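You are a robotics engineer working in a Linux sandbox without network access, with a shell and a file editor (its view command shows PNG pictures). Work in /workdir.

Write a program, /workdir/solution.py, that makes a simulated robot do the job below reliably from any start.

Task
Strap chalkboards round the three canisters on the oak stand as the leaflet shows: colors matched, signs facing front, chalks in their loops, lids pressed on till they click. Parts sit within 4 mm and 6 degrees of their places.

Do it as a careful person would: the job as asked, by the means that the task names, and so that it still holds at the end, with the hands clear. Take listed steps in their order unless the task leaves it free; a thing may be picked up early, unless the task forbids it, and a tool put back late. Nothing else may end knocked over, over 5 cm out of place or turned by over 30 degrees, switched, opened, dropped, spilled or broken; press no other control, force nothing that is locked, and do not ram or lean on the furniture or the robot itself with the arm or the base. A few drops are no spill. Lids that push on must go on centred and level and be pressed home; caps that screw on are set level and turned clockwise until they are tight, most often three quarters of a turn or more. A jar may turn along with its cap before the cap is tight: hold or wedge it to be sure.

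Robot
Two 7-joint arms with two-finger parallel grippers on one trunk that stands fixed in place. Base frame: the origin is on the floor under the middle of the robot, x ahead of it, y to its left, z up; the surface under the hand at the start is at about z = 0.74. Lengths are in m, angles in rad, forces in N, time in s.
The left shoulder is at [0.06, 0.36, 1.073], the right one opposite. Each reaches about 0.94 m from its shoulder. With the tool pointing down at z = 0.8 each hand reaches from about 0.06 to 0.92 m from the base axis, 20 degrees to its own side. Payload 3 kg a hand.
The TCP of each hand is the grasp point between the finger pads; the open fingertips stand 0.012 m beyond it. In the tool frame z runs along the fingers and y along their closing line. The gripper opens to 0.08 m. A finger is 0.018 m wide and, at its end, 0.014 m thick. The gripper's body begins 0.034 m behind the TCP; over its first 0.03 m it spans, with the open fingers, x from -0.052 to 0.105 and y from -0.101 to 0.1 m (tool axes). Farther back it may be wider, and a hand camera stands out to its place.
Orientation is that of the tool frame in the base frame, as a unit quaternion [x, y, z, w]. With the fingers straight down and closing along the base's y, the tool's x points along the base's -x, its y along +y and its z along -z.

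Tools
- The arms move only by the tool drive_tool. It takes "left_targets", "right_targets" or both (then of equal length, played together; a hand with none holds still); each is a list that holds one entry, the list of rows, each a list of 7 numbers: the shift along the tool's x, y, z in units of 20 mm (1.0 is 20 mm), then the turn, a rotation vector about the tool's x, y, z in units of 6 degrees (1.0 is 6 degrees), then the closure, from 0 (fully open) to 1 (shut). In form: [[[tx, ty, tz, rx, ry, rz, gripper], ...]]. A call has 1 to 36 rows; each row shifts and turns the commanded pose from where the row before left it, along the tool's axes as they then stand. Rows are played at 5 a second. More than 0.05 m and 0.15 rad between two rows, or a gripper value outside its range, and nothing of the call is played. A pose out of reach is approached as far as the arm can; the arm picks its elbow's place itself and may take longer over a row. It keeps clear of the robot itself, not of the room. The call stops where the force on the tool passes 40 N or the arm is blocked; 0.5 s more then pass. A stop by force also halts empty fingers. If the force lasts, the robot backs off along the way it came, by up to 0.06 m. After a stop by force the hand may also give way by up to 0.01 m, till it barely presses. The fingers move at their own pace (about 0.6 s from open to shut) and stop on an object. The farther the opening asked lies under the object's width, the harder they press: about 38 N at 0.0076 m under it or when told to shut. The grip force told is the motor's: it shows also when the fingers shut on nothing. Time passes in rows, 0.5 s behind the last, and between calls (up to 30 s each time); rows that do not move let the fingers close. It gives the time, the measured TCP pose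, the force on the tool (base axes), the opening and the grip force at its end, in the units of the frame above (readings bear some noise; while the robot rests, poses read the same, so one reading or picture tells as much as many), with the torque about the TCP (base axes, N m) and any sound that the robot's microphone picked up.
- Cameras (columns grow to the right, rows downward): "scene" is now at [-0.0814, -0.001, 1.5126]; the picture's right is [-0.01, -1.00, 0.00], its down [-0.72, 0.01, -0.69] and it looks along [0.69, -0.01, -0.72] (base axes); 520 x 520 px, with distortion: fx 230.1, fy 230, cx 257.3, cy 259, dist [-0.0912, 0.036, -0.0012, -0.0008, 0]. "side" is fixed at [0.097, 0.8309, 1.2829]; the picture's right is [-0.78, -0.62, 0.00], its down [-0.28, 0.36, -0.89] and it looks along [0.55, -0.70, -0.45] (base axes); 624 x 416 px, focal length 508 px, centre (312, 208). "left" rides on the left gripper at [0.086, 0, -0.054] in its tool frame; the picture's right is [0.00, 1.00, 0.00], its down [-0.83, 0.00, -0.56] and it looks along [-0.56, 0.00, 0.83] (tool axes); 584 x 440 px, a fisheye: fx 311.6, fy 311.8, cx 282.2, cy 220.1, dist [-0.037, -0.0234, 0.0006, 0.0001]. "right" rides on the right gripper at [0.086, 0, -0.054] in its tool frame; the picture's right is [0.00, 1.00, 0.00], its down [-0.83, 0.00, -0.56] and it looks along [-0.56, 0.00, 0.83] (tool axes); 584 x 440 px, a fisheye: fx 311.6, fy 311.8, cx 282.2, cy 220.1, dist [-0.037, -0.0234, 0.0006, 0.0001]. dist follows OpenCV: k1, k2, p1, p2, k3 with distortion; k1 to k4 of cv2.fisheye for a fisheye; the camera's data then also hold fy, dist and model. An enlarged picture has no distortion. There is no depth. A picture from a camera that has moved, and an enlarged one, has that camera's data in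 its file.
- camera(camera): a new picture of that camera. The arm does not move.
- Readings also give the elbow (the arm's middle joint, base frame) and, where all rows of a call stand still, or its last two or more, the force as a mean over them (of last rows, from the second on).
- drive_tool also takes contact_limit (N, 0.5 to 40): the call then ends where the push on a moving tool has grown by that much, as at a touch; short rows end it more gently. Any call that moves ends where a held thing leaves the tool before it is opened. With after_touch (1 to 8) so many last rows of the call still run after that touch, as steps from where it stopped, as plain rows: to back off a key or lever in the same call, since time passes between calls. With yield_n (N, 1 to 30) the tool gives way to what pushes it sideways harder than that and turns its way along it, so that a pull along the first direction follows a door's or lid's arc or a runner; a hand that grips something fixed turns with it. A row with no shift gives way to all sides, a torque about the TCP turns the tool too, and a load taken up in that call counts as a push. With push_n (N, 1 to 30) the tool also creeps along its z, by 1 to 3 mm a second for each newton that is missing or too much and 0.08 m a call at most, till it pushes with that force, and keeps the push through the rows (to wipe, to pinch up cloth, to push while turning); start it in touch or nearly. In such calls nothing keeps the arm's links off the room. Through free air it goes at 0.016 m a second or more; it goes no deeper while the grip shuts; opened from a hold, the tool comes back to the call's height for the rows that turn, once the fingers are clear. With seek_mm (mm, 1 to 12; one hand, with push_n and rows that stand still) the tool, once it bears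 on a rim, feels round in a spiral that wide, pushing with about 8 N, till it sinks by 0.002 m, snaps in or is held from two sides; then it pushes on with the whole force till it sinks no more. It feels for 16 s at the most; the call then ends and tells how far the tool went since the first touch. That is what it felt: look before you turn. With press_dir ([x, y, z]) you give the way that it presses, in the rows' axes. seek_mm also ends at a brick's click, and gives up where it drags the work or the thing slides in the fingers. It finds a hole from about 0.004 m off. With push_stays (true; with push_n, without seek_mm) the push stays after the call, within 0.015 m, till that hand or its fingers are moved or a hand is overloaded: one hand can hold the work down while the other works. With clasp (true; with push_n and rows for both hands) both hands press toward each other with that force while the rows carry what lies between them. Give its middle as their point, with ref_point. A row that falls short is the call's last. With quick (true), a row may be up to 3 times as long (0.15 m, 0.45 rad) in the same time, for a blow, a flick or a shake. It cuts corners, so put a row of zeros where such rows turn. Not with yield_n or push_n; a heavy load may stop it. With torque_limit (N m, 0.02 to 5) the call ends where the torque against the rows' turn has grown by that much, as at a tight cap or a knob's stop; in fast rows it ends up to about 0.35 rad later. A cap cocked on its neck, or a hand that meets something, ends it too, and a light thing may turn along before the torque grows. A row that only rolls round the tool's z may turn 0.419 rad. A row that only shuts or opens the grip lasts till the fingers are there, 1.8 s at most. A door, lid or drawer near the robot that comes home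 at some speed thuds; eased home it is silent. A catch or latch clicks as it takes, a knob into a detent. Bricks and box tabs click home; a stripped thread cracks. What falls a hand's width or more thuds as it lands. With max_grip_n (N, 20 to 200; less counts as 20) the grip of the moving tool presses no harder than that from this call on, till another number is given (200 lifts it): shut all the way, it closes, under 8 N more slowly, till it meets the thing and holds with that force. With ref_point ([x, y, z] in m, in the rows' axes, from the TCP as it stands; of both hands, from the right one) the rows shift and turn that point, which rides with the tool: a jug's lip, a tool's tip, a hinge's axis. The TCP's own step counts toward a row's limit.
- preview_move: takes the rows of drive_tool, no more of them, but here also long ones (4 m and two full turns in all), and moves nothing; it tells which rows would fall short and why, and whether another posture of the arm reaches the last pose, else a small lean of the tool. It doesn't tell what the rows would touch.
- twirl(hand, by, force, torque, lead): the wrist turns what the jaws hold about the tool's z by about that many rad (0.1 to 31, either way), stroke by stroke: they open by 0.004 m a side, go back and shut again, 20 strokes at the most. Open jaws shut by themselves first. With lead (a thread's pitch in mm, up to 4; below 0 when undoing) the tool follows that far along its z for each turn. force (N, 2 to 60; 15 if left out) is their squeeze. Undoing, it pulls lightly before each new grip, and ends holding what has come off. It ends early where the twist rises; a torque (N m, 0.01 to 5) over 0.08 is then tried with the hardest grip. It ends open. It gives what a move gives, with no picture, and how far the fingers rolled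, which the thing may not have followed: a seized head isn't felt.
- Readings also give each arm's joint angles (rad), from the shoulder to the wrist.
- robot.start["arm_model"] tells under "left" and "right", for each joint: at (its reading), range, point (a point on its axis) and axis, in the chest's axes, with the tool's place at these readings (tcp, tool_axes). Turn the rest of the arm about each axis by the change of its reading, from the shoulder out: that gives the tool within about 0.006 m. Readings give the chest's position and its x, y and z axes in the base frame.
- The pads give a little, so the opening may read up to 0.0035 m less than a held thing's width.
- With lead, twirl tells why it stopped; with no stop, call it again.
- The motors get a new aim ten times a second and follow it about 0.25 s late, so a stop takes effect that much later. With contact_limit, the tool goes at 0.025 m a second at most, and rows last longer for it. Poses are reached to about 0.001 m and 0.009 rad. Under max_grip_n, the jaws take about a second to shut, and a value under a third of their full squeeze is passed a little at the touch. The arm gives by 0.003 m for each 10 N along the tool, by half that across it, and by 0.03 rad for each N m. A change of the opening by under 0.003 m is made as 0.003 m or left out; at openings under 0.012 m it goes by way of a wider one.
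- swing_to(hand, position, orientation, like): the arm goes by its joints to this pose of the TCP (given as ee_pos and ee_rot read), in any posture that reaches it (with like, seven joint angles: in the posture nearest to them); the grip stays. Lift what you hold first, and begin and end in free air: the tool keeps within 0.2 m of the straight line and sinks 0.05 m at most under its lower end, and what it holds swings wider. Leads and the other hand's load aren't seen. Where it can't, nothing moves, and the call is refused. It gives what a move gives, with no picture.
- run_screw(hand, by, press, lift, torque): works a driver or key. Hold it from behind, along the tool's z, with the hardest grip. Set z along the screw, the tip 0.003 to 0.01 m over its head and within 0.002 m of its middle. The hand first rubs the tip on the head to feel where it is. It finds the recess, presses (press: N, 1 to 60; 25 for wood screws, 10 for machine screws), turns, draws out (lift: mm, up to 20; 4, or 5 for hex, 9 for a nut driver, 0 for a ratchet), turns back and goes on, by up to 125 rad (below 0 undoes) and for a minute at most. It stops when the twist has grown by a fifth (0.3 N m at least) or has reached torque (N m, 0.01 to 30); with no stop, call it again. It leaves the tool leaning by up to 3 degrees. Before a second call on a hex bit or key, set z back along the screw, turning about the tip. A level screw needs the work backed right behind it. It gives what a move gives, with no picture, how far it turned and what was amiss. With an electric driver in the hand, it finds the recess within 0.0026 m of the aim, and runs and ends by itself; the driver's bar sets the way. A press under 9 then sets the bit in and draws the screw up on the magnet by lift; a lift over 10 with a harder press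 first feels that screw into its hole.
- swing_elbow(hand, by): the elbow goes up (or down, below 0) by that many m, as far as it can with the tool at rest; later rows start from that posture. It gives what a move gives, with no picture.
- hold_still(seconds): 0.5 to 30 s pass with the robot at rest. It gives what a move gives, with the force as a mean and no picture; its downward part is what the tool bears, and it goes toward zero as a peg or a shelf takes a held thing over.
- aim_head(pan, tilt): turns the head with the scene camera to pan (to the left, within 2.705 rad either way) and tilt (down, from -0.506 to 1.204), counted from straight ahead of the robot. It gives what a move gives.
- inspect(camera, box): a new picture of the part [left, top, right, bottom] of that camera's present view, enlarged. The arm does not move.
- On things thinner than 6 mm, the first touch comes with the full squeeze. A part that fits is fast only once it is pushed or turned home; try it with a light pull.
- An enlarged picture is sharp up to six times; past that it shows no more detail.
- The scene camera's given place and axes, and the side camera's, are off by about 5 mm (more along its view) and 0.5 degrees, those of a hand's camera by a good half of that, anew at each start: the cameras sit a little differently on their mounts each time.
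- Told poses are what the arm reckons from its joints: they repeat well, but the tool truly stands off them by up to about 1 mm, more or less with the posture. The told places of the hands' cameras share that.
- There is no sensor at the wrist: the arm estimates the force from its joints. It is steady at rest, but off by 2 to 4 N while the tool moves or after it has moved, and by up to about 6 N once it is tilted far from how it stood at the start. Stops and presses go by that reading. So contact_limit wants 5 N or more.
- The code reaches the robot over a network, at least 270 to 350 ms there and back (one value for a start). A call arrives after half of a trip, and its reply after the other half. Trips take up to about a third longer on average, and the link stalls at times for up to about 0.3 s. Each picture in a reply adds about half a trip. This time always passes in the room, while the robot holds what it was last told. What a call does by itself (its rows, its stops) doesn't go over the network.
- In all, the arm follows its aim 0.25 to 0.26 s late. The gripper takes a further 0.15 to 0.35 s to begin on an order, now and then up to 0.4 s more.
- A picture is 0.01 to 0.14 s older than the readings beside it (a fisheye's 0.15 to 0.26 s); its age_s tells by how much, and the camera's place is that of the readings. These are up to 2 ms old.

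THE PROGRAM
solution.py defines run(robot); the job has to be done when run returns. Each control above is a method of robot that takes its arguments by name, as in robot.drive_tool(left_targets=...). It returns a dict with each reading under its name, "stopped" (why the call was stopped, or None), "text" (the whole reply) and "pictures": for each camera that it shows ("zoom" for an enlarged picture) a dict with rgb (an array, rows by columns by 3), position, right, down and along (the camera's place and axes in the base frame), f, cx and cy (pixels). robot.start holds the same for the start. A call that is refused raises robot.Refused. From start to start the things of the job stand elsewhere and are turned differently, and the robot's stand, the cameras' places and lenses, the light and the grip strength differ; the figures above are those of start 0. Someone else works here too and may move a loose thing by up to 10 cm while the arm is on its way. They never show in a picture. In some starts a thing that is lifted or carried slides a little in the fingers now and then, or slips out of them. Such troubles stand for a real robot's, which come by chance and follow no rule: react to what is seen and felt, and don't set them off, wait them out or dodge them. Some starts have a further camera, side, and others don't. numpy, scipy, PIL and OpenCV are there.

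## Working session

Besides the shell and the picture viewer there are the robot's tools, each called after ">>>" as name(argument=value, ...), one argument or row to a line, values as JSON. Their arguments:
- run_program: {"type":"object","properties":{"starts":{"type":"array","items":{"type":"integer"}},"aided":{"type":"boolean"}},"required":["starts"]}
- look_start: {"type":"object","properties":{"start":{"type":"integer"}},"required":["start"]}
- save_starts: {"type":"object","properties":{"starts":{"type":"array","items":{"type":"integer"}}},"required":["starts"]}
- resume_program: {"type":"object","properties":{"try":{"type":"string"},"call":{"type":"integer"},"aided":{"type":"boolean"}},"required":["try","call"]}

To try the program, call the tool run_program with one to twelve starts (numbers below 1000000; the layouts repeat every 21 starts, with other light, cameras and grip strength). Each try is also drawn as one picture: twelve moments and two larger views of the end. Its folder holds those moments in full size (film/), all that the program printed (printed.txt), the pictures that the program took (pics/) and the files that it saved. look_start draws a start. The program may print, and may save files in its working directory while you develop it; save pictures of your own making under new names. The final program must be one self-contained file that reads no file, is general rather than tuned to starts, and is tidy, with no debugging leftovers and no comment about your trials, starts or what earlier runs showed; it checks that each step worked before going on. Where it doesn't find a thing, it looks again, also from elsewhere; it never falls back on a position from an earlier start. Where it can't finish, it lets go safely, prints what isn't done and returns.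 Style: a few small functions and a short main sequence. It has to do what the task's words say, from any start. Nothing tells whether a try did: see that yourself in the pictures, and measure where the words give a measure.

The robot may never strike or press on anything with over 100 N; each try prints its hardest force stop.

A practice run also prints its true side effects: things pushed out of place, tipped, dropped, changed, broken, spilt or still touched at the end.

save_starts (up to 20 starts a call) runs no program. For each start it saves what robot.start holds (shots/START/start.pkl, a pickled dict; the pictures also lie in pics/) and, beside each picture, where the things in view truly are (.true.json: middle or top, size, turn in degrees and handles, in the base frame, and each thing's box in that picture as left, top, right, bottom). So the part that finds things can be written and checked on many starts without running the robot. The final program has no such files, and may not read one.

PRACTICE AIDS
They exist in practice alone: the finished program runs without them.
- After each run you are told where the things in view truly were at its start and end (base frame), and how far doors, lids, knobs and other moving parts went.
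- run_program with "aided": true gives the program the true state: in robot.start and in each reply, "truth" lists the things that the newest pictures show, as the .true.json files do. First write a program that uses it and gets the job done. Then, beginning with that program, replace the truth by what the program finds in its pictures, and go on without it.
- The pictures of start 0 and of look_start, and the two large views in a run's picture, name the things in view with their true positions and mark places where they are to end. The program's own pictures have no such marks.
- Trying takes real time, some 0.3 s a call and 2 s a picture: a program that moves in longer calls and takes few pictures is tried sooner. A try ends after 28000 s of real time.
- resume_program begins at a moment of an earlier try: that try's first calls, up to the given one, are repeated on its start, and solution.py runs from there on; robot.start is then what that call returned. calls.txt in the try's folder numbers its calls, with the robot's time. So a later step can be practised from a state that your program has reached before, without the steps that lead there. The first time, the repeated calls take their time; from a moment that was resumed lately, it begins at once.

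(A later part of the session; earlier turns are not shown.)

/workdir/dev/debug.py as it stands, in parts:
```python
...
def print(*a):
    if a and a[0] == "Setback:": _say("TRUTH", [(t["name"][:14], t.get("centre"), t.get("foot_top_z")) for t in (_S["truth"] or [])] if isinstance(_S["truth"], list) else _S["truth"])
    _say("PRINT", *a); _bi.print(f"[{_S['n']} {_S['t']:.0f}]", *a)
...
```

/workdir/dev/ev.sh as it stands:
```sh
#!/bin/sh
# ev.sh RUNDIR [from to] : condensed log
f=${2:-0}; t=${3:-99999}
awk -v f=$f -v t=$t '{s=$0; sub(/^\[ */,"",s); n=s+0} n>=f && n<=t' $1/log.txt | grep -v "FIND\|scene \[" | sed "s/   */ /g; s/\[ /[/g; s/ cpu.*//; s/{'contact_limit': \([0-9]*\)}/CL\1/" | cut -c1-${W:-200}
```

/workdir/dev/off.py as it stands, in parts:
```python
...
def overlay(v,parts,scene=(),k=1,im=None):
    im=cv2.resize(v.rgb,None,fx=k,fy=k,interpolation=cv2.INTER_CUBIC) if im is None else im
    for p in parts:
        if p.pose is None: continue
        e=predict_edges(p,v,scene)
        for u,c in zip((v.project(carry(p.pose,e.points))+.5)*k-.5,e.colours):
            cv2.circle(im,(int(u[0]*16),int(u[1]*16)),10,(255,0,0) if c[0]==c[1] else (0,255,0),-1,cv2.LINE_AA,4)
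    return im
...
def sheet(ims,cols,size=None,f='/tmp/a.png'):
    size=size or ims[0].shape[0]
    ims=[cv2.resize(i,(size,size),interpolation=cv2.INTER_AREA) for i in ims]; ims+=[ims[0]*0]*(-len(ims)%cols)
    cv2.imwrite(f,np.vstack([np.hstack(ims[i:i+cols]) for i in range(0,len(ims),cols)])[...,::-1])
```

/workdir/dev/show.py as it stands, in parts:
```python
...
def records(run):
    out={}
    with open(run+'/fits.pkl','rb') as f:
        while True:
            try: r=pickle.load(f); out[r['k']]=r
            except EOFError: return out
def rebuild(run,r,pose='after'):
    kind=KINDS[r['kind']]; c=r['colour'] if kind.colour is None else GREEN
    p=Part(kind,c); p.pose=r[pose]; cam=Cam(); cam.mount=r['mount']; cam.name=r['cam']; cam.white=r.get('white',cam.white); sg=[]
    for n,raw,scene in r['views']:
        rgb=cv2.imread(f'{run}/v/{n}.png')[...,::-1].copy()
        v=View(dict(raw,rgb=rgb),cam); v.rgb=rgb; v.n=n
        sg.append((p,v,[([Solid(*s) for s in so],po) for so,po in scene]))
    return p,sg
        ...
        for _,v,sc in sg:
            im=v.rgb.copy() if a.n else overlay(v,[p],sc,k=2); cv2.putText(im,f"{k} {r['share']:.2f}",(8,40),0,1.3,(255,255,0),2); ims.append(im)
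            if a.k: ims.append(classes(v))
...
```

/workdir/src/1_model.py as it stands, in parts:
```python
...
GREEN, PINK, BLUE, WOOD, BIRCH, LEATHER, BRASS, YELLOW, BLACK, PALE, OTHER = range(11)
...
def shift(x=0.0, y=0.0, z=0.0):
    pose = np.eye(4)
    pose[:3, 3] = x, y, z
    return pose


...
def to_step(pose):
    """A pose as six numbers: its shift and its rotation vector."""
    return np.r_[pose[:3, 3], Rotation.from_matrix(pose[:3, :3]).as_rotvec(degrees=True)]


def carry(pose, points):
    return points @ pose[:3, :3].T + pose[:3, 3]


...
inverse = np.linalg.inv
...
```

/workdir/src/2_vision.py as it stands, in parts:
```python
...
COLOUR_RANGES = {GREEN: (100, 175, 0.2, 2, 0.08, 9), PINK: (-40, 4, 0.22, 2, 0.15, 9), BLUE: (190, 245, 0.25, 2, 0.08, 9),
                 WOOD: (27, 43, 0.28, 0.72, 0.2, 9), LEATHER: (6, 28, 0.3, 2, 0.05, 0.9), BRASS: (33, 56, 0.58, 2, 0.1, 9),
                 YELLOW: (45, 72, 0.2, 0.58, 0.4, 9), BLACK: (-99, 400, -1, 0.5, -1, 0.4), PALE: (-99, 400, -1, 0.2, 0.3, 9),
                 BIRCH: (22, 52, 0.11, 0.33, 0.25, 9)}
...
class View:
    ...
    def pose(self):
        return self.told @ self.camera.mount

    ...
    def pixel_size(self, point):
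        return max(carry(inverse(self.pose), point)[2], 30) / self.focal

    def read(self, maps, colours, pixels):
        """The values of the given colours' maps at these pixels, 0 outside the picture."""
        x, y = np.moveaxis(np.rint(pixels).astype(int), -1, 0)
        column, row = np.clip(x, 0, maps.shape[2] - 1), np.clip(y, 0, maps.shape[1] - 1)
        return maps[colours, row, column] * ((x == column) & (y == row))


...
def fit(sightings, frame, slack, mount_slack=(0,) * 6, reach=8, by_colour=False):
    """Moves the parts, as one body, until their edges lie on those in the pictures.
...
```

```bash
cd /workdir; W=170 dev/ev.sh runs/015_start12 270 310 | head -80
```

```text
[270 527.1] SURVEY sts:725,-31,-90 stg:575,-340,-92 chg:520,-90,-99 chp:555,117,-99 lig:787,366,23 lib:667,377,27 chg:510,-237,-22 chp:500,-276,-25 chb:521,-199,-18
[270 527.1] PLAN_PART lid (blue) cost 2.9 left (24, 18) on canister (blue) goal [721.24 -147.04 832.68 0.5 -0.26 149.65]
[271 533.5] SWING left [666.6 377.6 975.5] [0.2 0.4 -0.2 1.7 -0.2 1.2 -0.8] [-0. 0. 0. 2.2 0. 0.9 -0.9] 
[272 536.1] drive l 5 [668. 375.3 832.3] F [-2.4 -0.2 2.7] gap 35.5 
[273 536.1] fit#352 lid (blue) left [273] share 0.94 moved [0.78 -0.64 -0.51 0.07 -0.13 -0. ] at [667.22 375.65 739.48 -0.18 0.17 -48.26]
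[274 538.1] drive l 1 [668.1 375.3 796.7] F [-1.6 0.2 -0.1] gap 35.5 
[275 539.2] drive l 1 [668.2 375.2 797.2] F [-1.6 0.1 -0.1] gap 35.5 
[276 540.3] drive l 1 [668.2 375.2 797.2] F [-1.5 0.3 0. ] gap 35.5 
[277 541.5] drive l 1 [668.2 375.2 797.2] F [-1.6 0.1 0.1] gap 35.5 
[278 543.6] drive l 6 [667.5 375.3 771.8] F [-2.2 0.1 0.8] gap 35.5 CL7 
[279 545.7] drive l 5 [667.4 375.3 771.7] F [-2.4 -0.1 0.8] gap 22.3 
[280 547.6] drive l 5 [667.3 375.9 817.1] F [-2. 1.2 0.7] gap 22.3 
[281 554.2] drive l 28 [699.6 -134.9 899.9] F [-2.8 -0.2 0.4] gap 22.3 [0.4 0.9 0.4 1.2 -0.6 0.8 -2.7] 
[282 554.2] fit#353 lid (blue) left [282] share 0.83 moved [0.67 0.02 0.91 -0.03 -0.72 -0.01] at [700.18 -135.12 866.9 1.57 -0.71 150.02]
[282 554.2] MEASURE_IN_HAND lid (blue) change [0.67 0.02 0.91 -0.03 -0.72 -0.01]
[283 554.2] fit#354 canister (blue) left [283] share 0.44 moved [0.35 0.17 0.37 0.04 0.25 0.01] at [720.97 -146.99 750.05 0.21 0.63 -90.34]
[284 557.5] drive l 5 [699.8 -134.5 944.6] F [-1.2 0.7 0.1] gap 22.3 
[285 564.1] drive l 28 [685.2 356.8 807.3] F [-2.3 -1.1 2.8] gap 22.3 [0.2 0.7 -0.2 1.7 -0.1 0.9 -0.7] 
[286 564.1] fit#355 lid (blue) left [286] share 0.87 moved [-0.26 0.15 1.18 0.14 -0.52 0.03] at [685.12 357.11 773.77 -0.19 -0.38 -48.42]
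[286 564.1] MEASURE_IN_HAND lid (blue) change [-0.26 0.15 1.18 0.14 -0.52 0.03]
[287 567.3] drive l 8 [667.7 375.1 777.3] F [-0.8 -1.4 1.3] gap 22.3 CL7 
[288 568.8] drive l 3 [667.8 374.6 772. ] F [-1.8 -0.9 3.4] gap 22.3 CL6 
[288 568.8] LOWER True off [0.22 -0.61 -1. ]
[289 570.9] drive l 5 [667.7 374.9 770.8] F [-1.6 -1. 2. ] gap 36.5 
[290 572.9] drive l 5 [667.9 374.9 825.7] F [-1.7 0.5 1.8] gap 36.5 
[290 572.9] TRUTH [('oak stand', [0.724, -0.03, 0.758], [0.74, 0.776]), ('green enamel c', [0.619, 0.052, 0.785], [0.74, 0.83]), ('leather strap', [0.718, -0.154, 0.811],
[290 572.9] PRINT Setback: the lid (blue) would not go into its place
[291 574.9] drive l 5 [667.4 373.9 974.8] F [-2.4 -1.4 0.6] gap 36.5 
[292 577.9] SWING left [299.9 700. 1098.5] [-0.9 -0.4 -0. 2.4 -0. 1.1 -0.9] [-1. 0. 0. 2.2 0. 0.9 -1. ] 
[295 577.9] SURVEY sts:725,-31,-90 stg:575,-340,-92 chg:520,-90,-99 chp:555,117,-99 lig:787,366,23 lib:668,377,-48 chg:510,-237,-22 chp:499,-276,-25 chb:521,-199,-18
[295 577.9] PLAN_PART lid (blue) cost 3.5 left (24, 26) on canister (blue) goal [721.24 -147.04 832.68 0.5 -0.26 149.65]
[296 583.7] SWING left [668.4 376. 975.7] [0.4 0.5 -0.4 1.6 -0.2 1.4 -0.8] [-0. 0. 0. 2.2 0. 0.9 -0.9] 
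[297 585.7] drive l 5 [668.4 377.4 832.5] F [-2.4 -0.1 1.5] gap 36.5 
[298 585.7] fit#365 lid (blue) left [298] share 0.93 moved [0.91 -1.59 0.27 0.06 -0.16 0. ] at [667.59 374.79 739.74 -0.21 0.03 -48.25]
[299 587.5] drive l 1 [667.8 375.4 798.2] F [-1.5 -2.3 1.4] gap 36.5 
[300 589.6] drive l 6 [667.6 375.1 772.3] F [-1.8 -0.5 0.3] gap 36.5 CL7 
[301 591.9] drive l 5 [667.6 375. 772.4] F [-1.8 -0.5 0.5] gap 22.3 
[302 593.8] drive l 5 [666.9 375.2 817.6] F [-2.6 -0.7 -0.7] gap 22.3 
[303 600.4] drive l 28 [699.5 -135.1 900.3] F [-3.4 -0.9 -0.7] gap 22.3 [0.4 0.9 0.4 1.4 -0.6 0.5 -2.6] 
[304 600.4] fit#366 lid (blue) left [304] share 0.83 moved [1.23 0.24 0.64 -0.04 -0.18 -0.02] at [700.24 -135.59 867.7 0.58 -0.62 149.76]
[304 600.4] MEASURE_IN_HAND lid (blue) change [1.23 0.24 0.64 -0.04 -0.18 -0.02]
[305 600.4] fit#367 canister (blue) left [305] share 0.45 moved [-0.53 -1.82 -0.03 -1.44 0.85 -0.03] at [718.98 -146.09 749.66 -0.48 2.27 -90.36]
[306 603.7] drive l 5 [699.2 -134.8 945.6] F [-1.9 -1. -0.1] gap 22.3 
[307 610.4] drive l 28 [685.2 356.4 806.6] F [-1.9 -0.3 2.4] gap 22.3 [0.3 0.8 -0.3 1.6 -0.1 1.1 -0.7] 
[308 610.4] fit#368 lid (blue) left [308] share 0.90 moved [0.36 0.35 0.84 -0.05 -0.04 -0.02] at [685.11 356.89 773.44 -0.2 -0.04 -48.56]
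[308 610.4] MEASURE_IN_HAND lid (blue) change [0.36 0.35 0.84 -0.05 -0.04 -0.02]
[309 613.5] drive l 8 [668.1 374.5 776.2] F [-3. 0.8 2.3] gap 22.3 CL7 
[310 614.8] drive l 1 [668.1 374.2 776.3] F [-3.1 0.7 2.2] gap 22.3 CL7 
```

```bash
cd /workdir; export OMP_NUM_THREADS=1; python3 dev/show.py runs/015_start12 354 367 -k -c 4 -s 480; grep -n "canister (blue)" runs/015_start1/log.txt | tail -8 | cut -c1-150
```

```text
574:[526  969.9]  fit#500 canister (blue) left [526] share 0.42 moved [ 1.3   0.52  0.38 -0.37 -0.02 -0.01] at [785.56 -95.63 750.01  -0.01  -0.15 -96
594:[541  996.4] PLAN_PART lid (blue) cost 5.8 left (24, 34) on canister (blue) goal [784.55 -94.09 832.62  -0.65   0.07 158.38] cpu 0.2
608:[551 1017.2]  fit#514 canister (blue) left [551] share 0.45 moved [ 0.32  0.42  0.79 -0.27 -0.11  0.  ] at [785.57 -94.65 750.42  -0.02  -0.3  -96
623:[563 1039.8] PLAN_PART lid (blue) cost 6.4 left (24, 26) on canister (blue) goal [784.55 -94.09 832.62  -0.65   0.07 158.38] cpu 0.2
634:[573 1061.1]  fit#523 canister (blue) left [573] share 0.40 moved [ 1.02  0.37  0.79 -0.35 -0.34 -0.  ] at [785.44 -95.33 750.42  -0.27  -0.41 -96
652:[588 1087.3] PLAN_PART lid (blue) cost 6.8 left (24, -26) on canister (blue) goal [784.55 -94.09 832.62   0.01  -0.47 -36.62] cpu 0.2
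687:[598 1109.0]  fit#556 canister (blue) left [598] share 0.96 moved [ 0.91 -2.11  0.51 -0.53  0.14 -0.  ] at [783.   -94.94 750.12   0.     0.1  -96
697:[607 1127.8]  fit#557 canister (blue) left [607] share 0.88 moved [-0.13 -0.61  0.17 -0.01  0.11  0.  ] at [782.41 -94.74 750.29   0.09   0.18 -96
```

View /tmp/a.png

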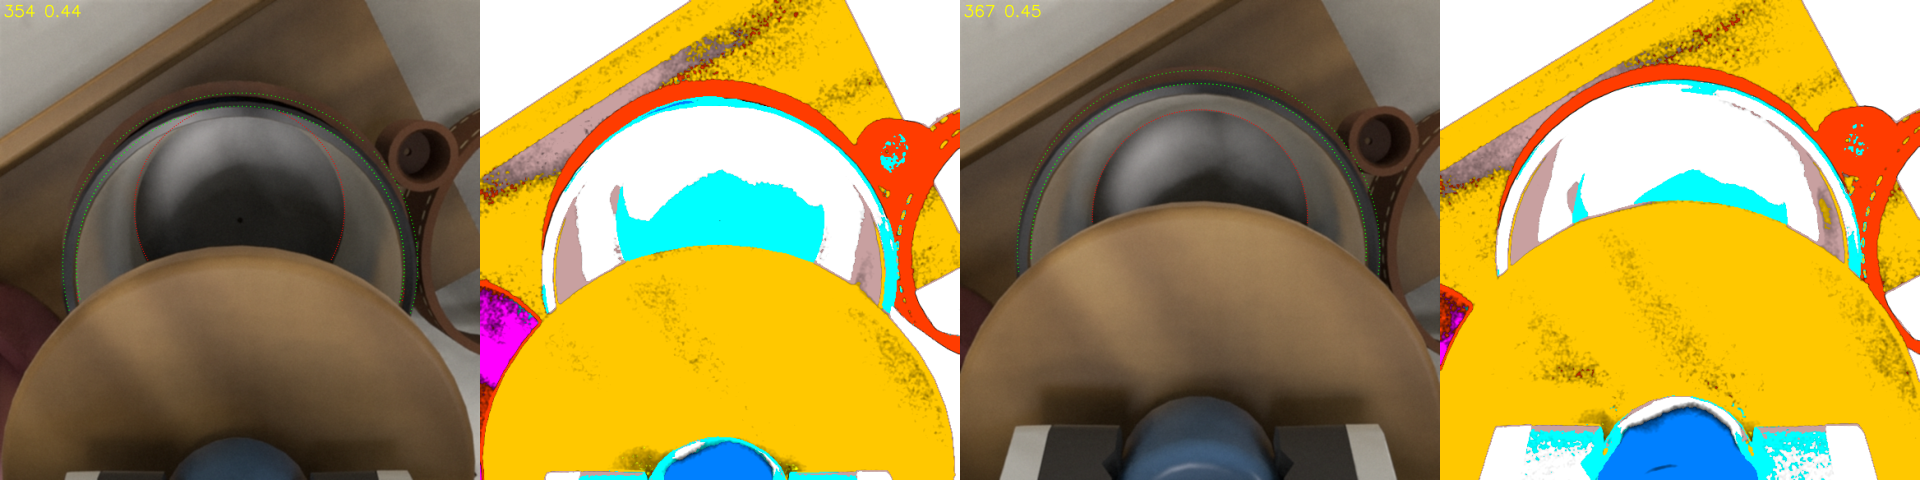

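```bash
cd /workdir; export OMP_NUM_THREADS=1; cat dev/off.py | head -40; cat > dev/hosttest.py <<'E'
import sys; sys.argv,args=sys.argv[:1],sys.argv[1:]; __name__='x'
exec(open('/workdir/dev/show.py').read())
base=dict(COLOUR_RANGES)
variants={'now':base[BLACK],'v55':(-99,400,-1,0.5,-1,0.55),'v55s35':(-99,400,-1,0.38,-1,0.55),'v65':(-99,400,-1,0.45,-1,0.62)}
res={k:[] for k in variants}
for run in args:
    R=records(run); ks=sorted(R)
    for a,k in zip(ks,ks[1:]):
        r=R[k]
        if r['kind']=='canister' and tuple(r['slack'])==(4,4,1,.6,.6,3) and R[a]['kind']=='lid' and R[a]['slack'][1]==0.8:
            o=[]
            for name,rng in variants.items():
                COLOUR_RANGES[BLACK]=rng
                p,sg=rebuild(run,r,'before'); s=fit(sg,r['frame'],r['slack'],reach=r['reach'])
                top=carry(p.pose,np.array([0,0,89.])); o.append((s,*top))
                res[name].append((s,*top))
            o=np.array(o); d=np.linalg.norm(o[:,1:3]-np.median(o[:,1:3],0),axis=1)
            if o[:,0].min()<0.6 or d.max()>0.4: print(run[-11:],k,o[:,0].round(2),d.round(1))
for n,v in res.items(): print(n,len(v),np.quantile(np.array(v)[:,0],[0,.05,.25,.5]).round(2))
E
python3 dev/hosttest.py runs/012_start* runs/014_start* runs/015_start*
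```

```text
import sys,pickle,json,glob,time
exec(open('/workdir/src/1_model.py').read()+open('/workdir/src/2_vision.py').read())
np.set_printoptions(precision=2,suppress=True,linewidth=160)
class Cam:
    def __init__(s,m=None): s.white=np.array([160,159,150.]); s.mount=np.eye(4) if m is None else from_step(np.r_[m[:3]*1e3,np.degrees(m[3:])])
def load(f,cam):
    p=pickle.load(open(f,'rb')); v=View(p,cam); v.rgb=p['rgb']; v.name=f.split('/')[-1][:-4]; v.p=p; return v
PAL=[(0,255,0),(255,0,255),(0,128,255),(255,200,0),(200,160,160),(255,60,0),(255,255,0),(200,255,100),(0,255,255),(255,255,255),(255,0,0)]
def overlay(v,parts,scene=(),k=1,im=None):
    im=cv2.resize(v.rgb,None,fx=k,fy=k,interpolation=cv2.INTER_CUBIC) if im is None else im
    for p in parts:
        if p.pose is None: continue
        e=predict_edges(p,v,scene)
        for u,c in zip((v.project(carry(p.pose,e.points))+.5)*k-.5,e.colours):
            cv2.circle(im,(int(u[0]*16),int(u[1]*16)),10,(255,0,0) if c[0]==c[1] else (0,255,0),-1,cv2.LINE_AA,4)
    return im
def classes(v):
    m=v.colours; return (np.array(PAL,np.uint8)[m.argmax(0)]*m.max(0)[...,None]).astype(np.uint8)
def sheet(ims,cols,size=None,f='/tmp/a.png'):
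    size=size or ims[0].shape[0]
    ims=[cv2.resize(i,(size,size),interpolation=cv2.INTER_AREA) for i in ims]; ims+=[ims[0]*0]*(-len(ims)%cols)
    cv2.imwrite(f,np.vstack([np.hstack(ims[i:i+cols]) for i in range(0,len(ims),cols)])[...,::-1])
/015_start1 500 [0.42 0.75 0.72 0.79] [2.1 0.  0.  0. ]
/015_start1 514 [0.45 0.77 0.8  0.8 ] [2.3 0.  0.  0. ]
/015_start1 523 [0.4  0.4  0.41 0.4 ] [0.3 0.  0.  0. ]
015_start12 354 [0.44 0.5  0.49 0.5 ] [0.4 0.  0.1 0. ]
015_start12 367 [0.45 0.49 0.47 0.49] [0.  0.1 0.  0.1]
015_start16 373 [0.48 0.45 0.45 0.82] [0.1 0.1 0.  2.5]
015_start17 395 [0.51 0.55 0.53 0.52] [0.2 0.1 0.1 0.2]
/015_start4 379 [0.53 0.52 0.55 0.74] [0.  0.  0.2 2.3]
now 78 [0.4  0.45 0.83 0.87]
v55 78 [0.4  0.52 0.84 0.89]
v55s35 78 [0.41 0.52 0.84 0.89]
v65 78 [0.4  0.71 0.84 0.89]
```

```bash
cd /workdir; export OMP_NUM_THREADS=1; cat > /tmp/s.py <<'E'
import sys; __name__='x'
exec(open('/workdir/dev/show.py').read())
ims=[]
for run,k in (('015_start1',500),('015_start1',523),('015_start16',373),('015_start4',379),('015_start17',395),('015_start1',556)):
    run='runs/'+run; r=records(run)[k]; p,sg=rebuild(run,r,'after'); v=sg[0][1]
    im=overlay(v,[p],sg[0][2],k=2); cv2.putText(im,f"{k} {r['share']:.2f}",(8,40),0,1.3,(255,255,0),2); ims.append(im)
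    print(k,to_step(inverse(r['frame'])@r['after']), carry(inverse(p.pose),v.pose[:3,3]))
sheet(ims,3,600)
E
python3 /tmp/s.py
```

```text
500 [ 1.3   0.52  0.38 -0.37 -0.02 -0.01] [ 19.99  35.11 232.09]
523 [ 1.02  0.37  0.79 -0.35 -0.34 -0.  ] [  7.18  31.2  242.03]
373 [ 0.54 -0.45 -0.26 -1.08  0.53 -0.03] [  6.03  13.22 252.37]
379 [ 0.77  1.53  0.35 -0.18 -0.    0.  ] [  7.29  25.15 231.85]
395 [ 0.03 -0.22 -0.11 -0.2   0.94  0.01] [ 22.5    4.94 228.44]
556 [ 0.91 -2.11  0.51 -0.53  0.14 -0.  ] [-42.82 -71.1  159.74]
```

View /tmp/a.png

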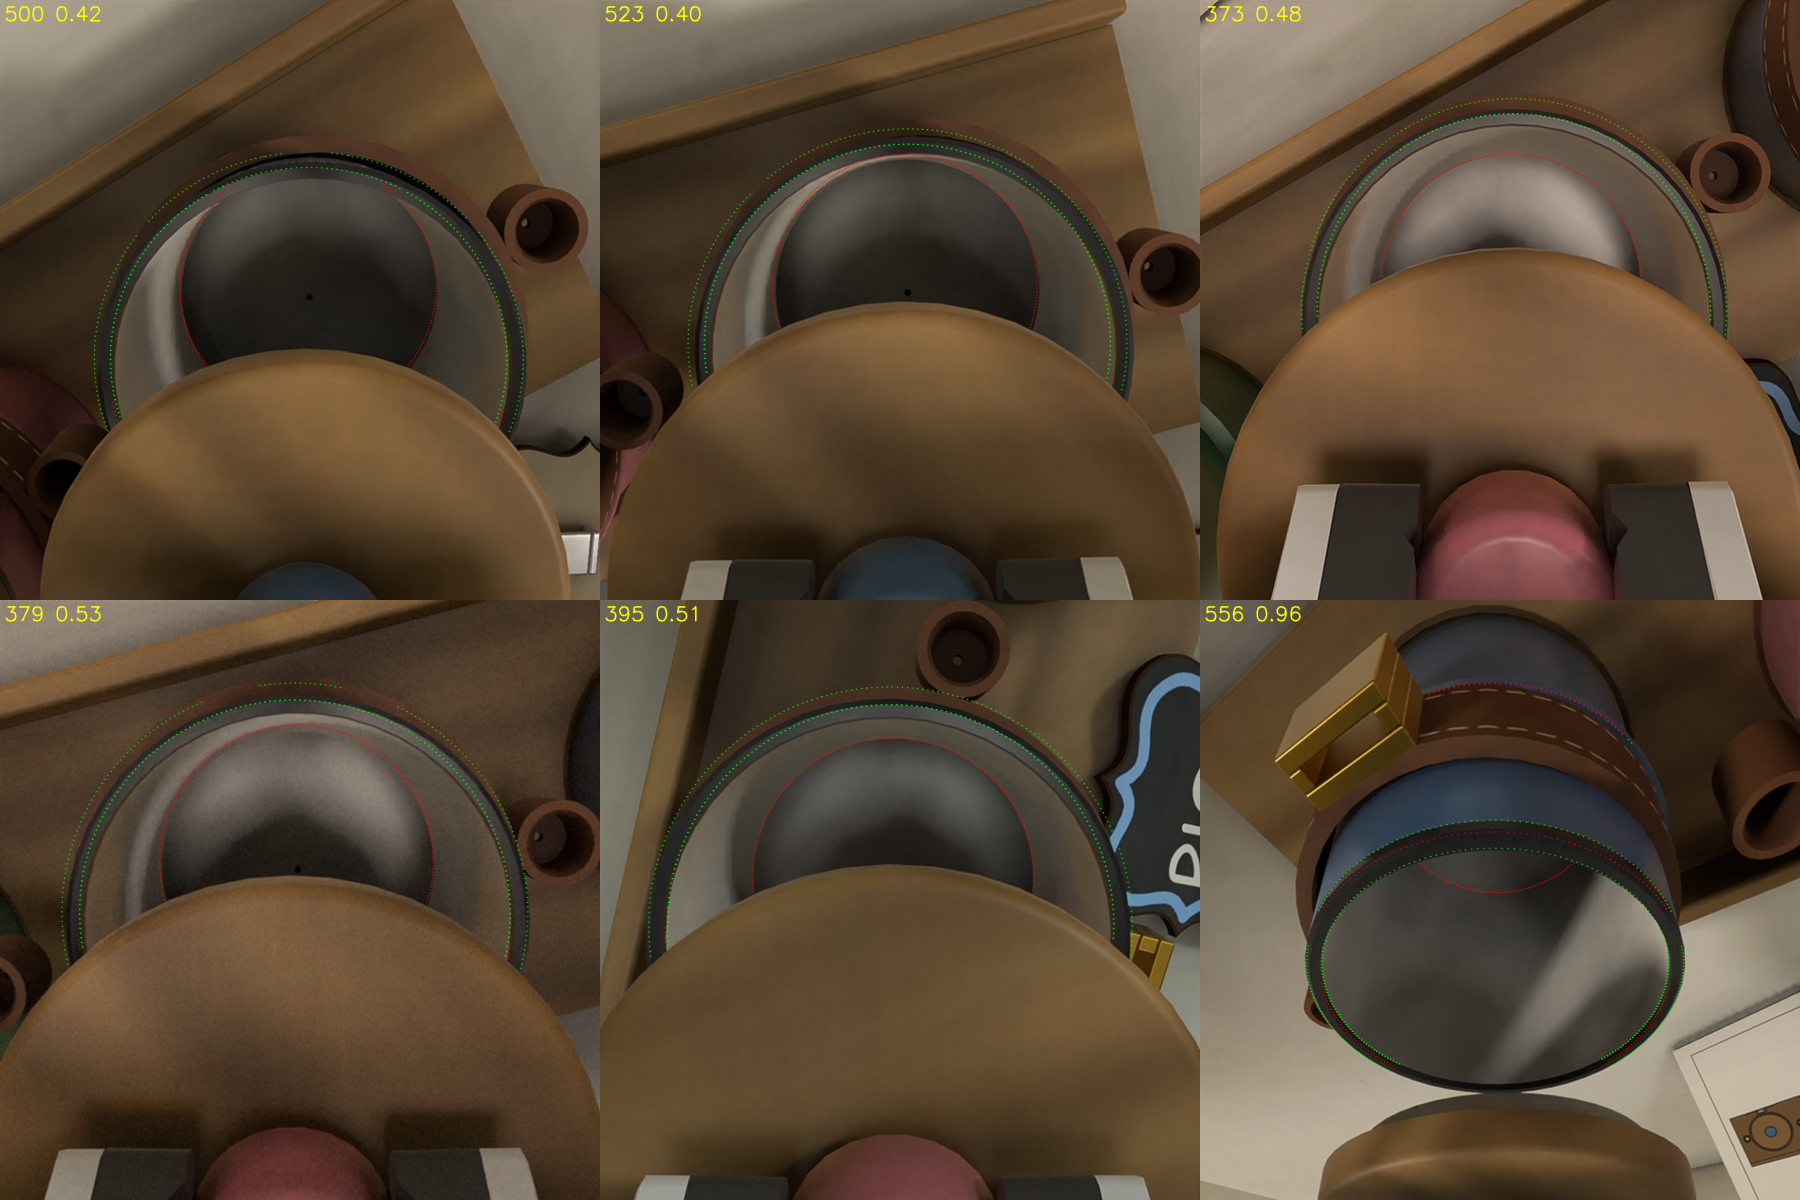

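```bash
cd /workdir; export OMP_NUM_THREADS=1; cat > dev/hosttest.py <<'E'
import sys; sys.argv,args=sys.argv[:1],sys.argv[1:]; __name__='x'
exec(open('/workdir/dev/show.py').read())
base=dict(COLOUR_RANGES)
variants={'now':base[BLACK],'v50':(-99,400,-1,0.5,-1,0.5)}
for run in args:
    R=records(run); ks=sorted(R)
    for a,k in zip(ks,ks[1:]):
        r=R[k]
        if r['kind']=='canister' and tuple(r['slack'])==(4,4,1,.6,.6,3) and R[a]['kind']=='lid' and R[a]['slack'][1]==0.8 and r['share']<0.8:
            for name,rng in variants.items():
                COLOUR_RANGES[BLACK]=rng
                p,sg=rebuild(run,r,'before'); p0=p.pose; o=[]
                for dx,dy,reach in [(0,0,r['reach']),(0,0,6),(2,0,6),(-2,0,6),(0,2,6),(0,-2,6)]:
                    p.pose=shift(dx,dy)@p0; s=fit(sg,p.pose,r['slack'],reach=reach)
                    o.append('%.2f(%.1f,%.1f)'%(s,*(carry(p.pose-p0,np.array([0,0,89.]))[:2])))
                print(run[-11:],k,name,r['reach'],'%.2f'%sg[0][1].pixel_size(p0[:3,3]),' '.join(o))
E
python3 dev/hosttest.py runs/012_start* runs/014_start* runs/015_start*
```

```text
/012_start9 333 now 14 0.33 0.79(-0.1,-1.0) 0.79(-0.1,-1.0) 0.54(0.2,-0.2) 0.60(-1.7,0.0) 0.44(-0.8,2.1) 0.79(-0.1,-1.0)
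/012_start9 333 v50 14 0.33 0.80(-0.1,-1.0) 0.80(-0.1,-1.0) 0.51(0.2,-0.2) 0.60(-1.7,-0.0) 0.46(-0.8,2.4) 0.81(-0.1,-1.0)
014_start14 359 now 14 0.33 0.77(0.1,-1.7) 0.77(0.1,-1.7) 0.28(1.9,0.1) 0.43(-0.9,0.8) 0.39(-0.6,1.7) 0.79(0.1,-1.8)
014_start14 359 v50 14 0.33 0.78(0.1,-1.7) 0.77(0.1,-1.7) 0.23(2.3,0.2) 0.41(-1.0,0.8) 0.38(-0.8,1.8) 0.79(0.1,-1.7)
014_start19 373 now 15 0.33 0.75(0.9,-0.5) 0.75(0.9,-0.5) 0.76(0.9,-0.5) 0.41(-1.9,0.8) 0.78(0.9,-0.5) 0.75(0.9,-0.5)
014_start19 373 v50 15 0.33 0.82(0.9,-0.5) 0.82(0.9,-0.5) 0.82(0.9,-0.5) 0.42(-2.1,1.0) 0.68(0.7,-0.2) 0.81(0.9,-0.5)
/015_start1 500 now 16 0.30 0.42(0.9,-1.4) 0.58(-1.0,-0.7) 0.41(1.0,-0.9) 0.58(-1.0,-0.7) 0.32(0.7,1.6) 0.46(0.7,-1.7)
/015_start1 500 v50 16 0.30 0.48(0.7,-1.7) 0.72(-1.0,-0.7) 0.41(1.0,-1.0) 0.72(-1.0,-0.7) 0.34(0.8,1.5) 0.47(0.7,-1.8)
/015_start1 514 now 16 0.30 0.45(0.8,-0.2) 0.43(0.8,-0.1) 0.45(0.9,-0.4) 0.66(-1.3,-1.0) 0.37(0.6,0.5) 0.43(1.1,-1.6)
/015_start1 514 v50 16 0.30 0.71(-1.3,-0.9) 0.41(0.8,0.0) 0.43(0.8,-0.3) 0.76(-1.4,-1.0) 0.38(0.5,0.6) 0.42(1.0,-1.7)
/015_start1 523 now 16 0.29 0.40(0.8,-0.6) 0.37(0.8,-0.3) 0.39(0.8,-0.5) 0.57(-1.2,-1.2) 0.38(0.4,0.6) 0.44(0.8,-1.9)
/015_start1 523 v50 16 0.29 0.42(0.8,-0.4) 0.42(0.8,-0.4) 0.40(0.8,-0.5) 0.67(-1.3,-1.2) 0.40(0.3,0.6) 0.47(0.8,-1.9)
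015_start12 354 now 16 0.30 0.44(0.1,-0.7) 0.44(-0.1,-0.9) 0.46(1.5,-0.2) 0.62(-1.3,0.5) 0.43(0.6,1.5) 0.45(-0.4,-1.1)
015_start12 354 v50 16 0.30 0.50(0.4,-0.5) 0.50(0.2,-0.6) 0.51(1.4,-0.6) 0.67(-1.4,0.6) 0.46(0.6,1.4) 0.45(-0.1,-0.9)
015_start12 367 now 16 0.29 0.45(0.4,-0.8) 0.47(0.4,-0.8) 0.49(0.6,-0.4) 0.64(-1.6,0.5) 0.45(0.5,1.8) 0.45(0.0,-1.2)
015_start12 367 v50 16 0.29 0.47(0.4,-0.8) 0.47(0.4,-0.7) 0.61(1.2,-0.8) 0.70(-1.6,0.5) 0.47(0.5,1.8) 0.48(0.2,-1.0)
015_start16 373 now 16 0.30 0.48(1.1,-1.4) 0.68(-0.7,-0.4) 0.46(1.2,-0.5) 0.68(-0.7,-0.4) 0.35(0.6,1.7) 0.45(-0.1,-2.4)
015_start16 373 v50 16 0.30 0.45(1.2,-1.3) 0.68(-0.7,-0.4) 0.46(1.2,-0.5) 0.68(-0.9,-0.2) 0.37(0.6,1.7) 0.44(-0.0,-2.3)
015_start16 397 now 16 0.29 0.79(-0.2,1.1) 0.79(-0.2,1.1) 0.49(1.6,0.9) 0.79(-0.2,1.1) 0.79(-0.2,1.1) 0.44(0.1,-1.8)
015_start16 397 v50 16 0.29 0.81(-0.3,1.1) 0.82(-0.3,1.1) 0.52(1.6,1.0) 0.82(-0.3,1.1) 0.82(-0.3,1.1) 0.43(0.1,-1.8)
015_start16 420 now 16 0.28 0.74(0.5,-0.5) 0.74(0.5,-0.4) 0.74(0.5,-0.4) 0.32(-2.5,-0.4) 0.73(0.4,-0.2) 0.38(0.2,-2.4)
015_start16 420 v50 16 0.28 0.80(0.5,-0.3) 0.79(0.4,-0.2) 0.80(0.4,-0.2) 0.34(-2.7,-0.4) 0.78(0.4,-0.2) 0.39(0.3,-2.4)
015_start17 395 now 16 0.28 0.51(0.1,-1.5) 0.62(-0.1,0.5) 0.46(1.4,-1.0) 0.40(-1.8,-1.0) 0.61(-0.1,0.5) 0.52(0.2,-1.5)
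015_start17 395 v50 16 0.28 0.55(0.0,-1.5) 0.67(-0.1,0.5) 0.46(1.4,-1.0) 0.42(-1.6,-1.1) 0.67(-0.1,0.5) 0.55(0.2,-1.5)
/015_start4 379 now 16 0.28 0.53(1.8,-0.7) 0.60(-0.5,-0.7) 0.52(1.6,0.2) 0.61(-0.5,-0.7) 0.43(0.6,1.6) 0.62(-0.4,-0.8)
/015_start4 379 v50 16 0.28 0.54(1.8,-0.8) 0.61(-0.5,-0.7) 0.51(1.6,0.1) 0.62(-0.5,-0.7) 0.44(0.6,1.6) 0.62(-0.4,-0.7)
```

```bash
cd /workdir; ls runs/015_start1 | head -30; grep -h "DROPPED" runs/015_start1/log.txt | cut -c1-220; grep -c "DROPPED lid" runs/015_start*/log.txt; grep -il "dropped, not" -r runs/015_start1 --include=*.txt --include=*.json | head
```

```text
calls.txt
drop_311.pkl
drop_347.pkl
drop_376.pkl
drop_625.pkl
drop_655.pkl
drop_682.pkl
film
film.png
fits.pkl
log.txt
pics
printed.txt
solution.py
v
[247  481.7] DROPPED strap (pink) [ 610.6 -311.9  925.1] {'centre': [0.646, -0.388, 0.749], 'yaw': -103.0, 'tilt': 0, 'foot_top_z': [0.74, 0.758]} stand [802.21  19.33 -96.62]
[316  607.1] DROPPED chalkboard (green) [678.9  29.7 958. ] {'centre': [0.708, -0.016, 0.756], 'yaw': -99.0, 'tilt': 85, 'foot_top_z': [0.748, 0.763]} stand [802.21  19.33 -96.62]
[352  666.4] DROPPED chalkboard (pink) [736.6  26.6 949.8] {'centre': [0.709, 0.16, 0.754], 'yaw': 51.0, 'tilt': 101, 'foot_top_z': [0.738, 0.771]} stand [802.21  19.33 -96.62]
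[381  717.6] DROPPED chalkboard (blue) [722.3 -87.7 953.8] {'centre': [0.667, -0.116, 0.753], 'yaw': -39.0, 'tilt': 100, 'foot_top_z': [0.738, 0.768]} stand [802.21  19.33 -96.62]
[411  768.5] DROPPED lid (green) [778.9 347.5 944.1] {'centre': [0.782, 0.394, 0.758], 'yaw': 16.0, 'tilt': 0, 'foot_top_z': [0.74, 0.776]} stand [802.21  19.33 -96.62]
[469  869.2] DROPPED lid (pink) [638.5 337.  947.7] {'centre': [0.634, 0.347, 0.758], 'yaw': -41.0, 'tilt': 0, 'foot_top_z': [0.74, 0.776]} stand [802.21  19.33 -96.62]
[512  945.8] DROPPED lid (blue) [730.8 259.8 969. ] {'centre': [0.739, 0.297, 0.758], 'yaw': -25.0, 'tilt': 0, 'foot_top_z': [0.74, 0.776]} stand [802.21  19.33 -96.62]
[630 1167.4] DROPPED chalk (green) [705.6  -2.2 974.4] {'centre': [0.713, -0.036, 0.766], 'yaw': -89.0, 'tilt': 86, 'foot_top_z': [0.757, 0.775]} stand [802.21  19.33 -96.62]
[660 1219.9] DROPPED chalk (pink) [ 699.5 -112.3  973.6] {'centre': [0.699, -0.189, 0.745], 'yaw': -145.0, 'tilt': 90, 'foot_top_z': [0.738, 0.752]} stand [802.21  19.33 -96.62]
[687 1264.3] DROPPED chalk (blue) [ 775.2 -150.2  972.9] {'centre': [0.739, -0.155, 0.79], 'yaw': -83.0, 'tilt': 0, 'foot_top_z': [0.759, 0.821]} stand [802.21  19.33 -96.62]
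runs/015_start1/log.txt:3
runs/015_start12/log.txt:0
runs/015_start14/log.txt:0
runs/015_start15/log.txt:1
runs/015_start16/log.txt:2
runs/015_start17/log.txt:2
runs/015_start18/log.txt:2
runs/015_start2/log.txt:1
runs/015_start20/log.txt:0
runs/015_start4/log.txt:3
runs/015_start7/log.txt:0
runs/015_start9/log.txt:0
```

```bash
cd /workdir; cat dev/slips.sh; python3 dev/sum.py runs/012_start* runs/014_start* | cut -c1-420
```

```text
#!/bin/sh
for r in "$@"; do grep -v "fit#\|TRUTH" $r/log.txt | awk -v r=$r '{a[NR]=$0} /drive.*held thing left/{print "== " r; for(i=NR-2;i<=NR;i++) print a[i]; f=1} f&&/FIND|PRINT Setback: the [a-z]* \(.*not found/{print; f=0} f&&/PLAN_PART/{print "(confirmed in place)"; f=0}' | sed "s/   */ /g; s/\[ /[/g; s/ cpu.*//; s/F \[[^]]*\]//" | cut -c1-150; done
012_start0 worst 2.3 
     75 canist-p !!SLIP
012_start1 worst 2.1 
     256 chalkb-b !!chalkboard (blue) is not where it was set down | 277 chalkb-b !!chalkboard (blue) is not where it was set down | 364 lid-b !!SLIP | 378 lid-b SLID[2,3,-0]
012_start13 worst 3.5 
     157 strap-b !!strap (blue) is not where it was seen | 228 chalkb-g !!chalkboard (green) is not where it was set down
012_start17 worst 0.0 
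     51 stand-c CATCH15 | 54 stand-c CATCH16 | 57 stand-c CATCH18 | 60 stand-c CATCH16 | 63 stand-c CATCH17 | 66 stand-c CATCH17 | 70 stand-c SLID[-1,0,5] | 76 stand-c !!stand would not go into its place | 91 stand-c CATCH16 | 94 stand-c CATCH13 | 97 stand-c CATCH14 | 100 stand-c CATCH13 | 103 stand-c CATCH14 | 106 stand-c CATCH13 | 109 stand-c SLID[-1,2,7] | 116 stand-c !!stand would not go into its place | 132 stan
012_start2 worst 1.5 
012_start20 worst 2.1 
     164 strap-p !!right arm fell short | 175 strap-p !!strap (pink) would not go into its place
012_start4 worst 2.3 
012_start5 worst 0.0 
     11  !!canister (blue) was not where it had been seen | 17  !!canister (blue) was not where it had been seen | 23  !!canister (blue) was not where it had been seen | 24  !!Not done: stand, canister (green), canister (pink), canister (blue), s
012_start6 worst 2.0 
     70 canist-p !!canister (pink) is not where it was seen | 262 lid-g !!SLIP | 300 lid-p !!SLIP
012_start7 worst 2.2 
     106 canist-b CATCH6 | 111 canist-b CATCH3 | 226 chalkb-g CATCH5 | 228 chalkb-g SLID[-0,6,0]
012_start8 worst 2.1 
     99 canist-b CATCH6 | 148 strap-p !!SLIP | 257 chalkb-b !!chalkboard (blue) is not where it was set down | 277 chalkb-b CATCH3
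012_start9 worst 2.3 
014_start10 worst 1.3 16 seen; car 1.2/0/0 stp 2.2/0/0 chd 2.4/0/3 chk 1.8/0/0 lid 1.2/0/0
     276 lid-g !!SLIP | 297 lid-g CATCH5 | 299 lid-g SLID[1,5,1] | 350 lid-b !!fingers did not get the lid (blue)
014_start11 worst 1.2 16 seen; car 1.5/0/0 stp 1.8/2/0 chd 2.0/2/3 chk 3.1/0/0 lid 1.5/0/0
     118 canist-b !!REFUSED swing_to it found no way there; nothing moved | 178 strap-b !!strap (blue) is not where it was seen
014_start14 worst 1.5 16 seen; car 2.1/0/0 stp 3.2/1/0 chd 2.5/1/3 chk 2.5/0/0 lid 535.6/0/0
     325 lid-b !!left arm fell short | 335 lid-b !!lid (blue) would not go into its place | 353 lid-b !!left arm fell short | 356 lid-b SLID[3,6,-0] | 360 lid-b !!lid (blue) would not go into its place | 379 lid-b !!left arm fell short | 388 lid-b !!lid (blue) would not go into its place | 405 lid-b !!left arm fell short | 414 lid-b !!lid (blue) would not go into its place | 430 lid-b !!left arm fell short | 440 lid-
014_start15 worst 0.0 16 seen; car 446.2/0/0 stp 328.4/14/0 chd 191.4/1/1 chk 217.4/0/0 lid 573.1/0/0
     51 stand-c !!Setback: no hand can take the stand to its place | 56 stand-c !!Setback: no hand can take the stand to its place | 59 stand-c !!Setback: no hand can take the stand to its place | 62 stand-c !!Setback: no hand can take the stand to its place | 65 stand-c !!Setback: no hand can take the stand to its place | 65 stand-c !!Not done: stand, canister (green), canister (pink), canister (blue), s
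014_start16 worst 1.3 16 seen; car 2.1/0/0 stp 2.1/2/0 chd 142.2/10/90 chk 0.9/0/0 lid 486.9/0/0
     154 strap-p !!SLIP | 241 chalkb-g !!SLIP | 253 chalkb-g !!chalkboard (green) is not where it was seen | 265 chalkb-g !!chalkboard (green) is not where it was seen | 277 chalkb-g !!chalkboard (green) is not where it was seen | 289 chalkb-g !!chalkboard (green) is not where it was seen | 380 lid-p !!left arm fell short | 390 lid-p !!lid (pink) would not go into its place | 406 lid-p !!left arm fell short | 416 lid
014_start17 worst 0.0 16 seen; car 374.2/0/0 stp 350.9/179/0 chd 303.4/158/1 chk 284.2/0/0 lid 538.2/0/0
     48 stand-c !!Setback: no hand can take the stand to its place | 51 stand-c !!Setback: no hand can take the stand to its place | 54 stand-c !!Setback: no hand can take the stand to its place | 57 stand-c !!Setback: no hand can take the stand to its place | 60 stand-c !!Setback: no hand can take the stand to its place | 60 stand-c !!Not done: stand, canister (green), canister (pink), canister (blue), s
014_start18 worst 0.0 16 seen; car 402.7/0/0 stp 370.0/24/0 chd 217.4/3/1 chk 234.6/0/0 lid 529.4/0/0
     48 stand-c !!Setback: no hand can take the stand to its place | 51 stand-c !!Setback: no hand can take the stand to its place | 54 stand-c !!Setback: no hand can take the stand to its place | 57 stand-c !!Setback: no hand can take the stand to its place | 60 stand-c !!Setback: no hand can take the stand to its place | 60 stand-c !!Not done: stand, canister (green), canister (pink), canister (blue), s
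014_start19 worst 1.6 16 seen; car 2.0/0/0 stp 3.6/1/0 chd 2.5/1/3 chk 4.4/0/0 lid 2.0/0/0
     179 strap-b FORCE
014_start22 worst 1.6 16 seen; car 2.1/0/0 stp 2.8/1/0 chd 2.1/1/3 chk 2.5/0/0 lid 2.1/0/0
     166 strap-p !!strap (pink) is not where it was seen
014_start3 worst 1.4 16 seen; car 2.0/0/0 stp 1.9/1/0 chd 2.2/1/3 chk 2.2/0/0 lid 2.0/0/0
     155 strap-p !!SLIP | 341 lid-b SLID[2,7,-0]
014_start38 worst 0.0 16 seen; car 374.2/0/0 stp 350.9/179/0 chd 303.4/158/1 chk 284.2/0/0 lid 538.2/0/0
     48 stand-c !!Setback: no hand can take the stand to its place | 51 stand-c !!Setback: no hand can take the stand to its place | 54 stand-c !!Setback: no hand can take the stand to its place | 57 stand-c !!Setback: no hand can take the stand to its place | 60 stand-c !!Setback: no hand can take the stand to its place | 60 stand-c !!Not done: stand, canister (green), canister (pink), canister (blue), s
014_start5 worst 1.7 16 seen; car 1.0/0/0 stp 2.3/1/0 chd 2.4/1/3 chk 1.7/0/0 lid 1.0/0/0
```

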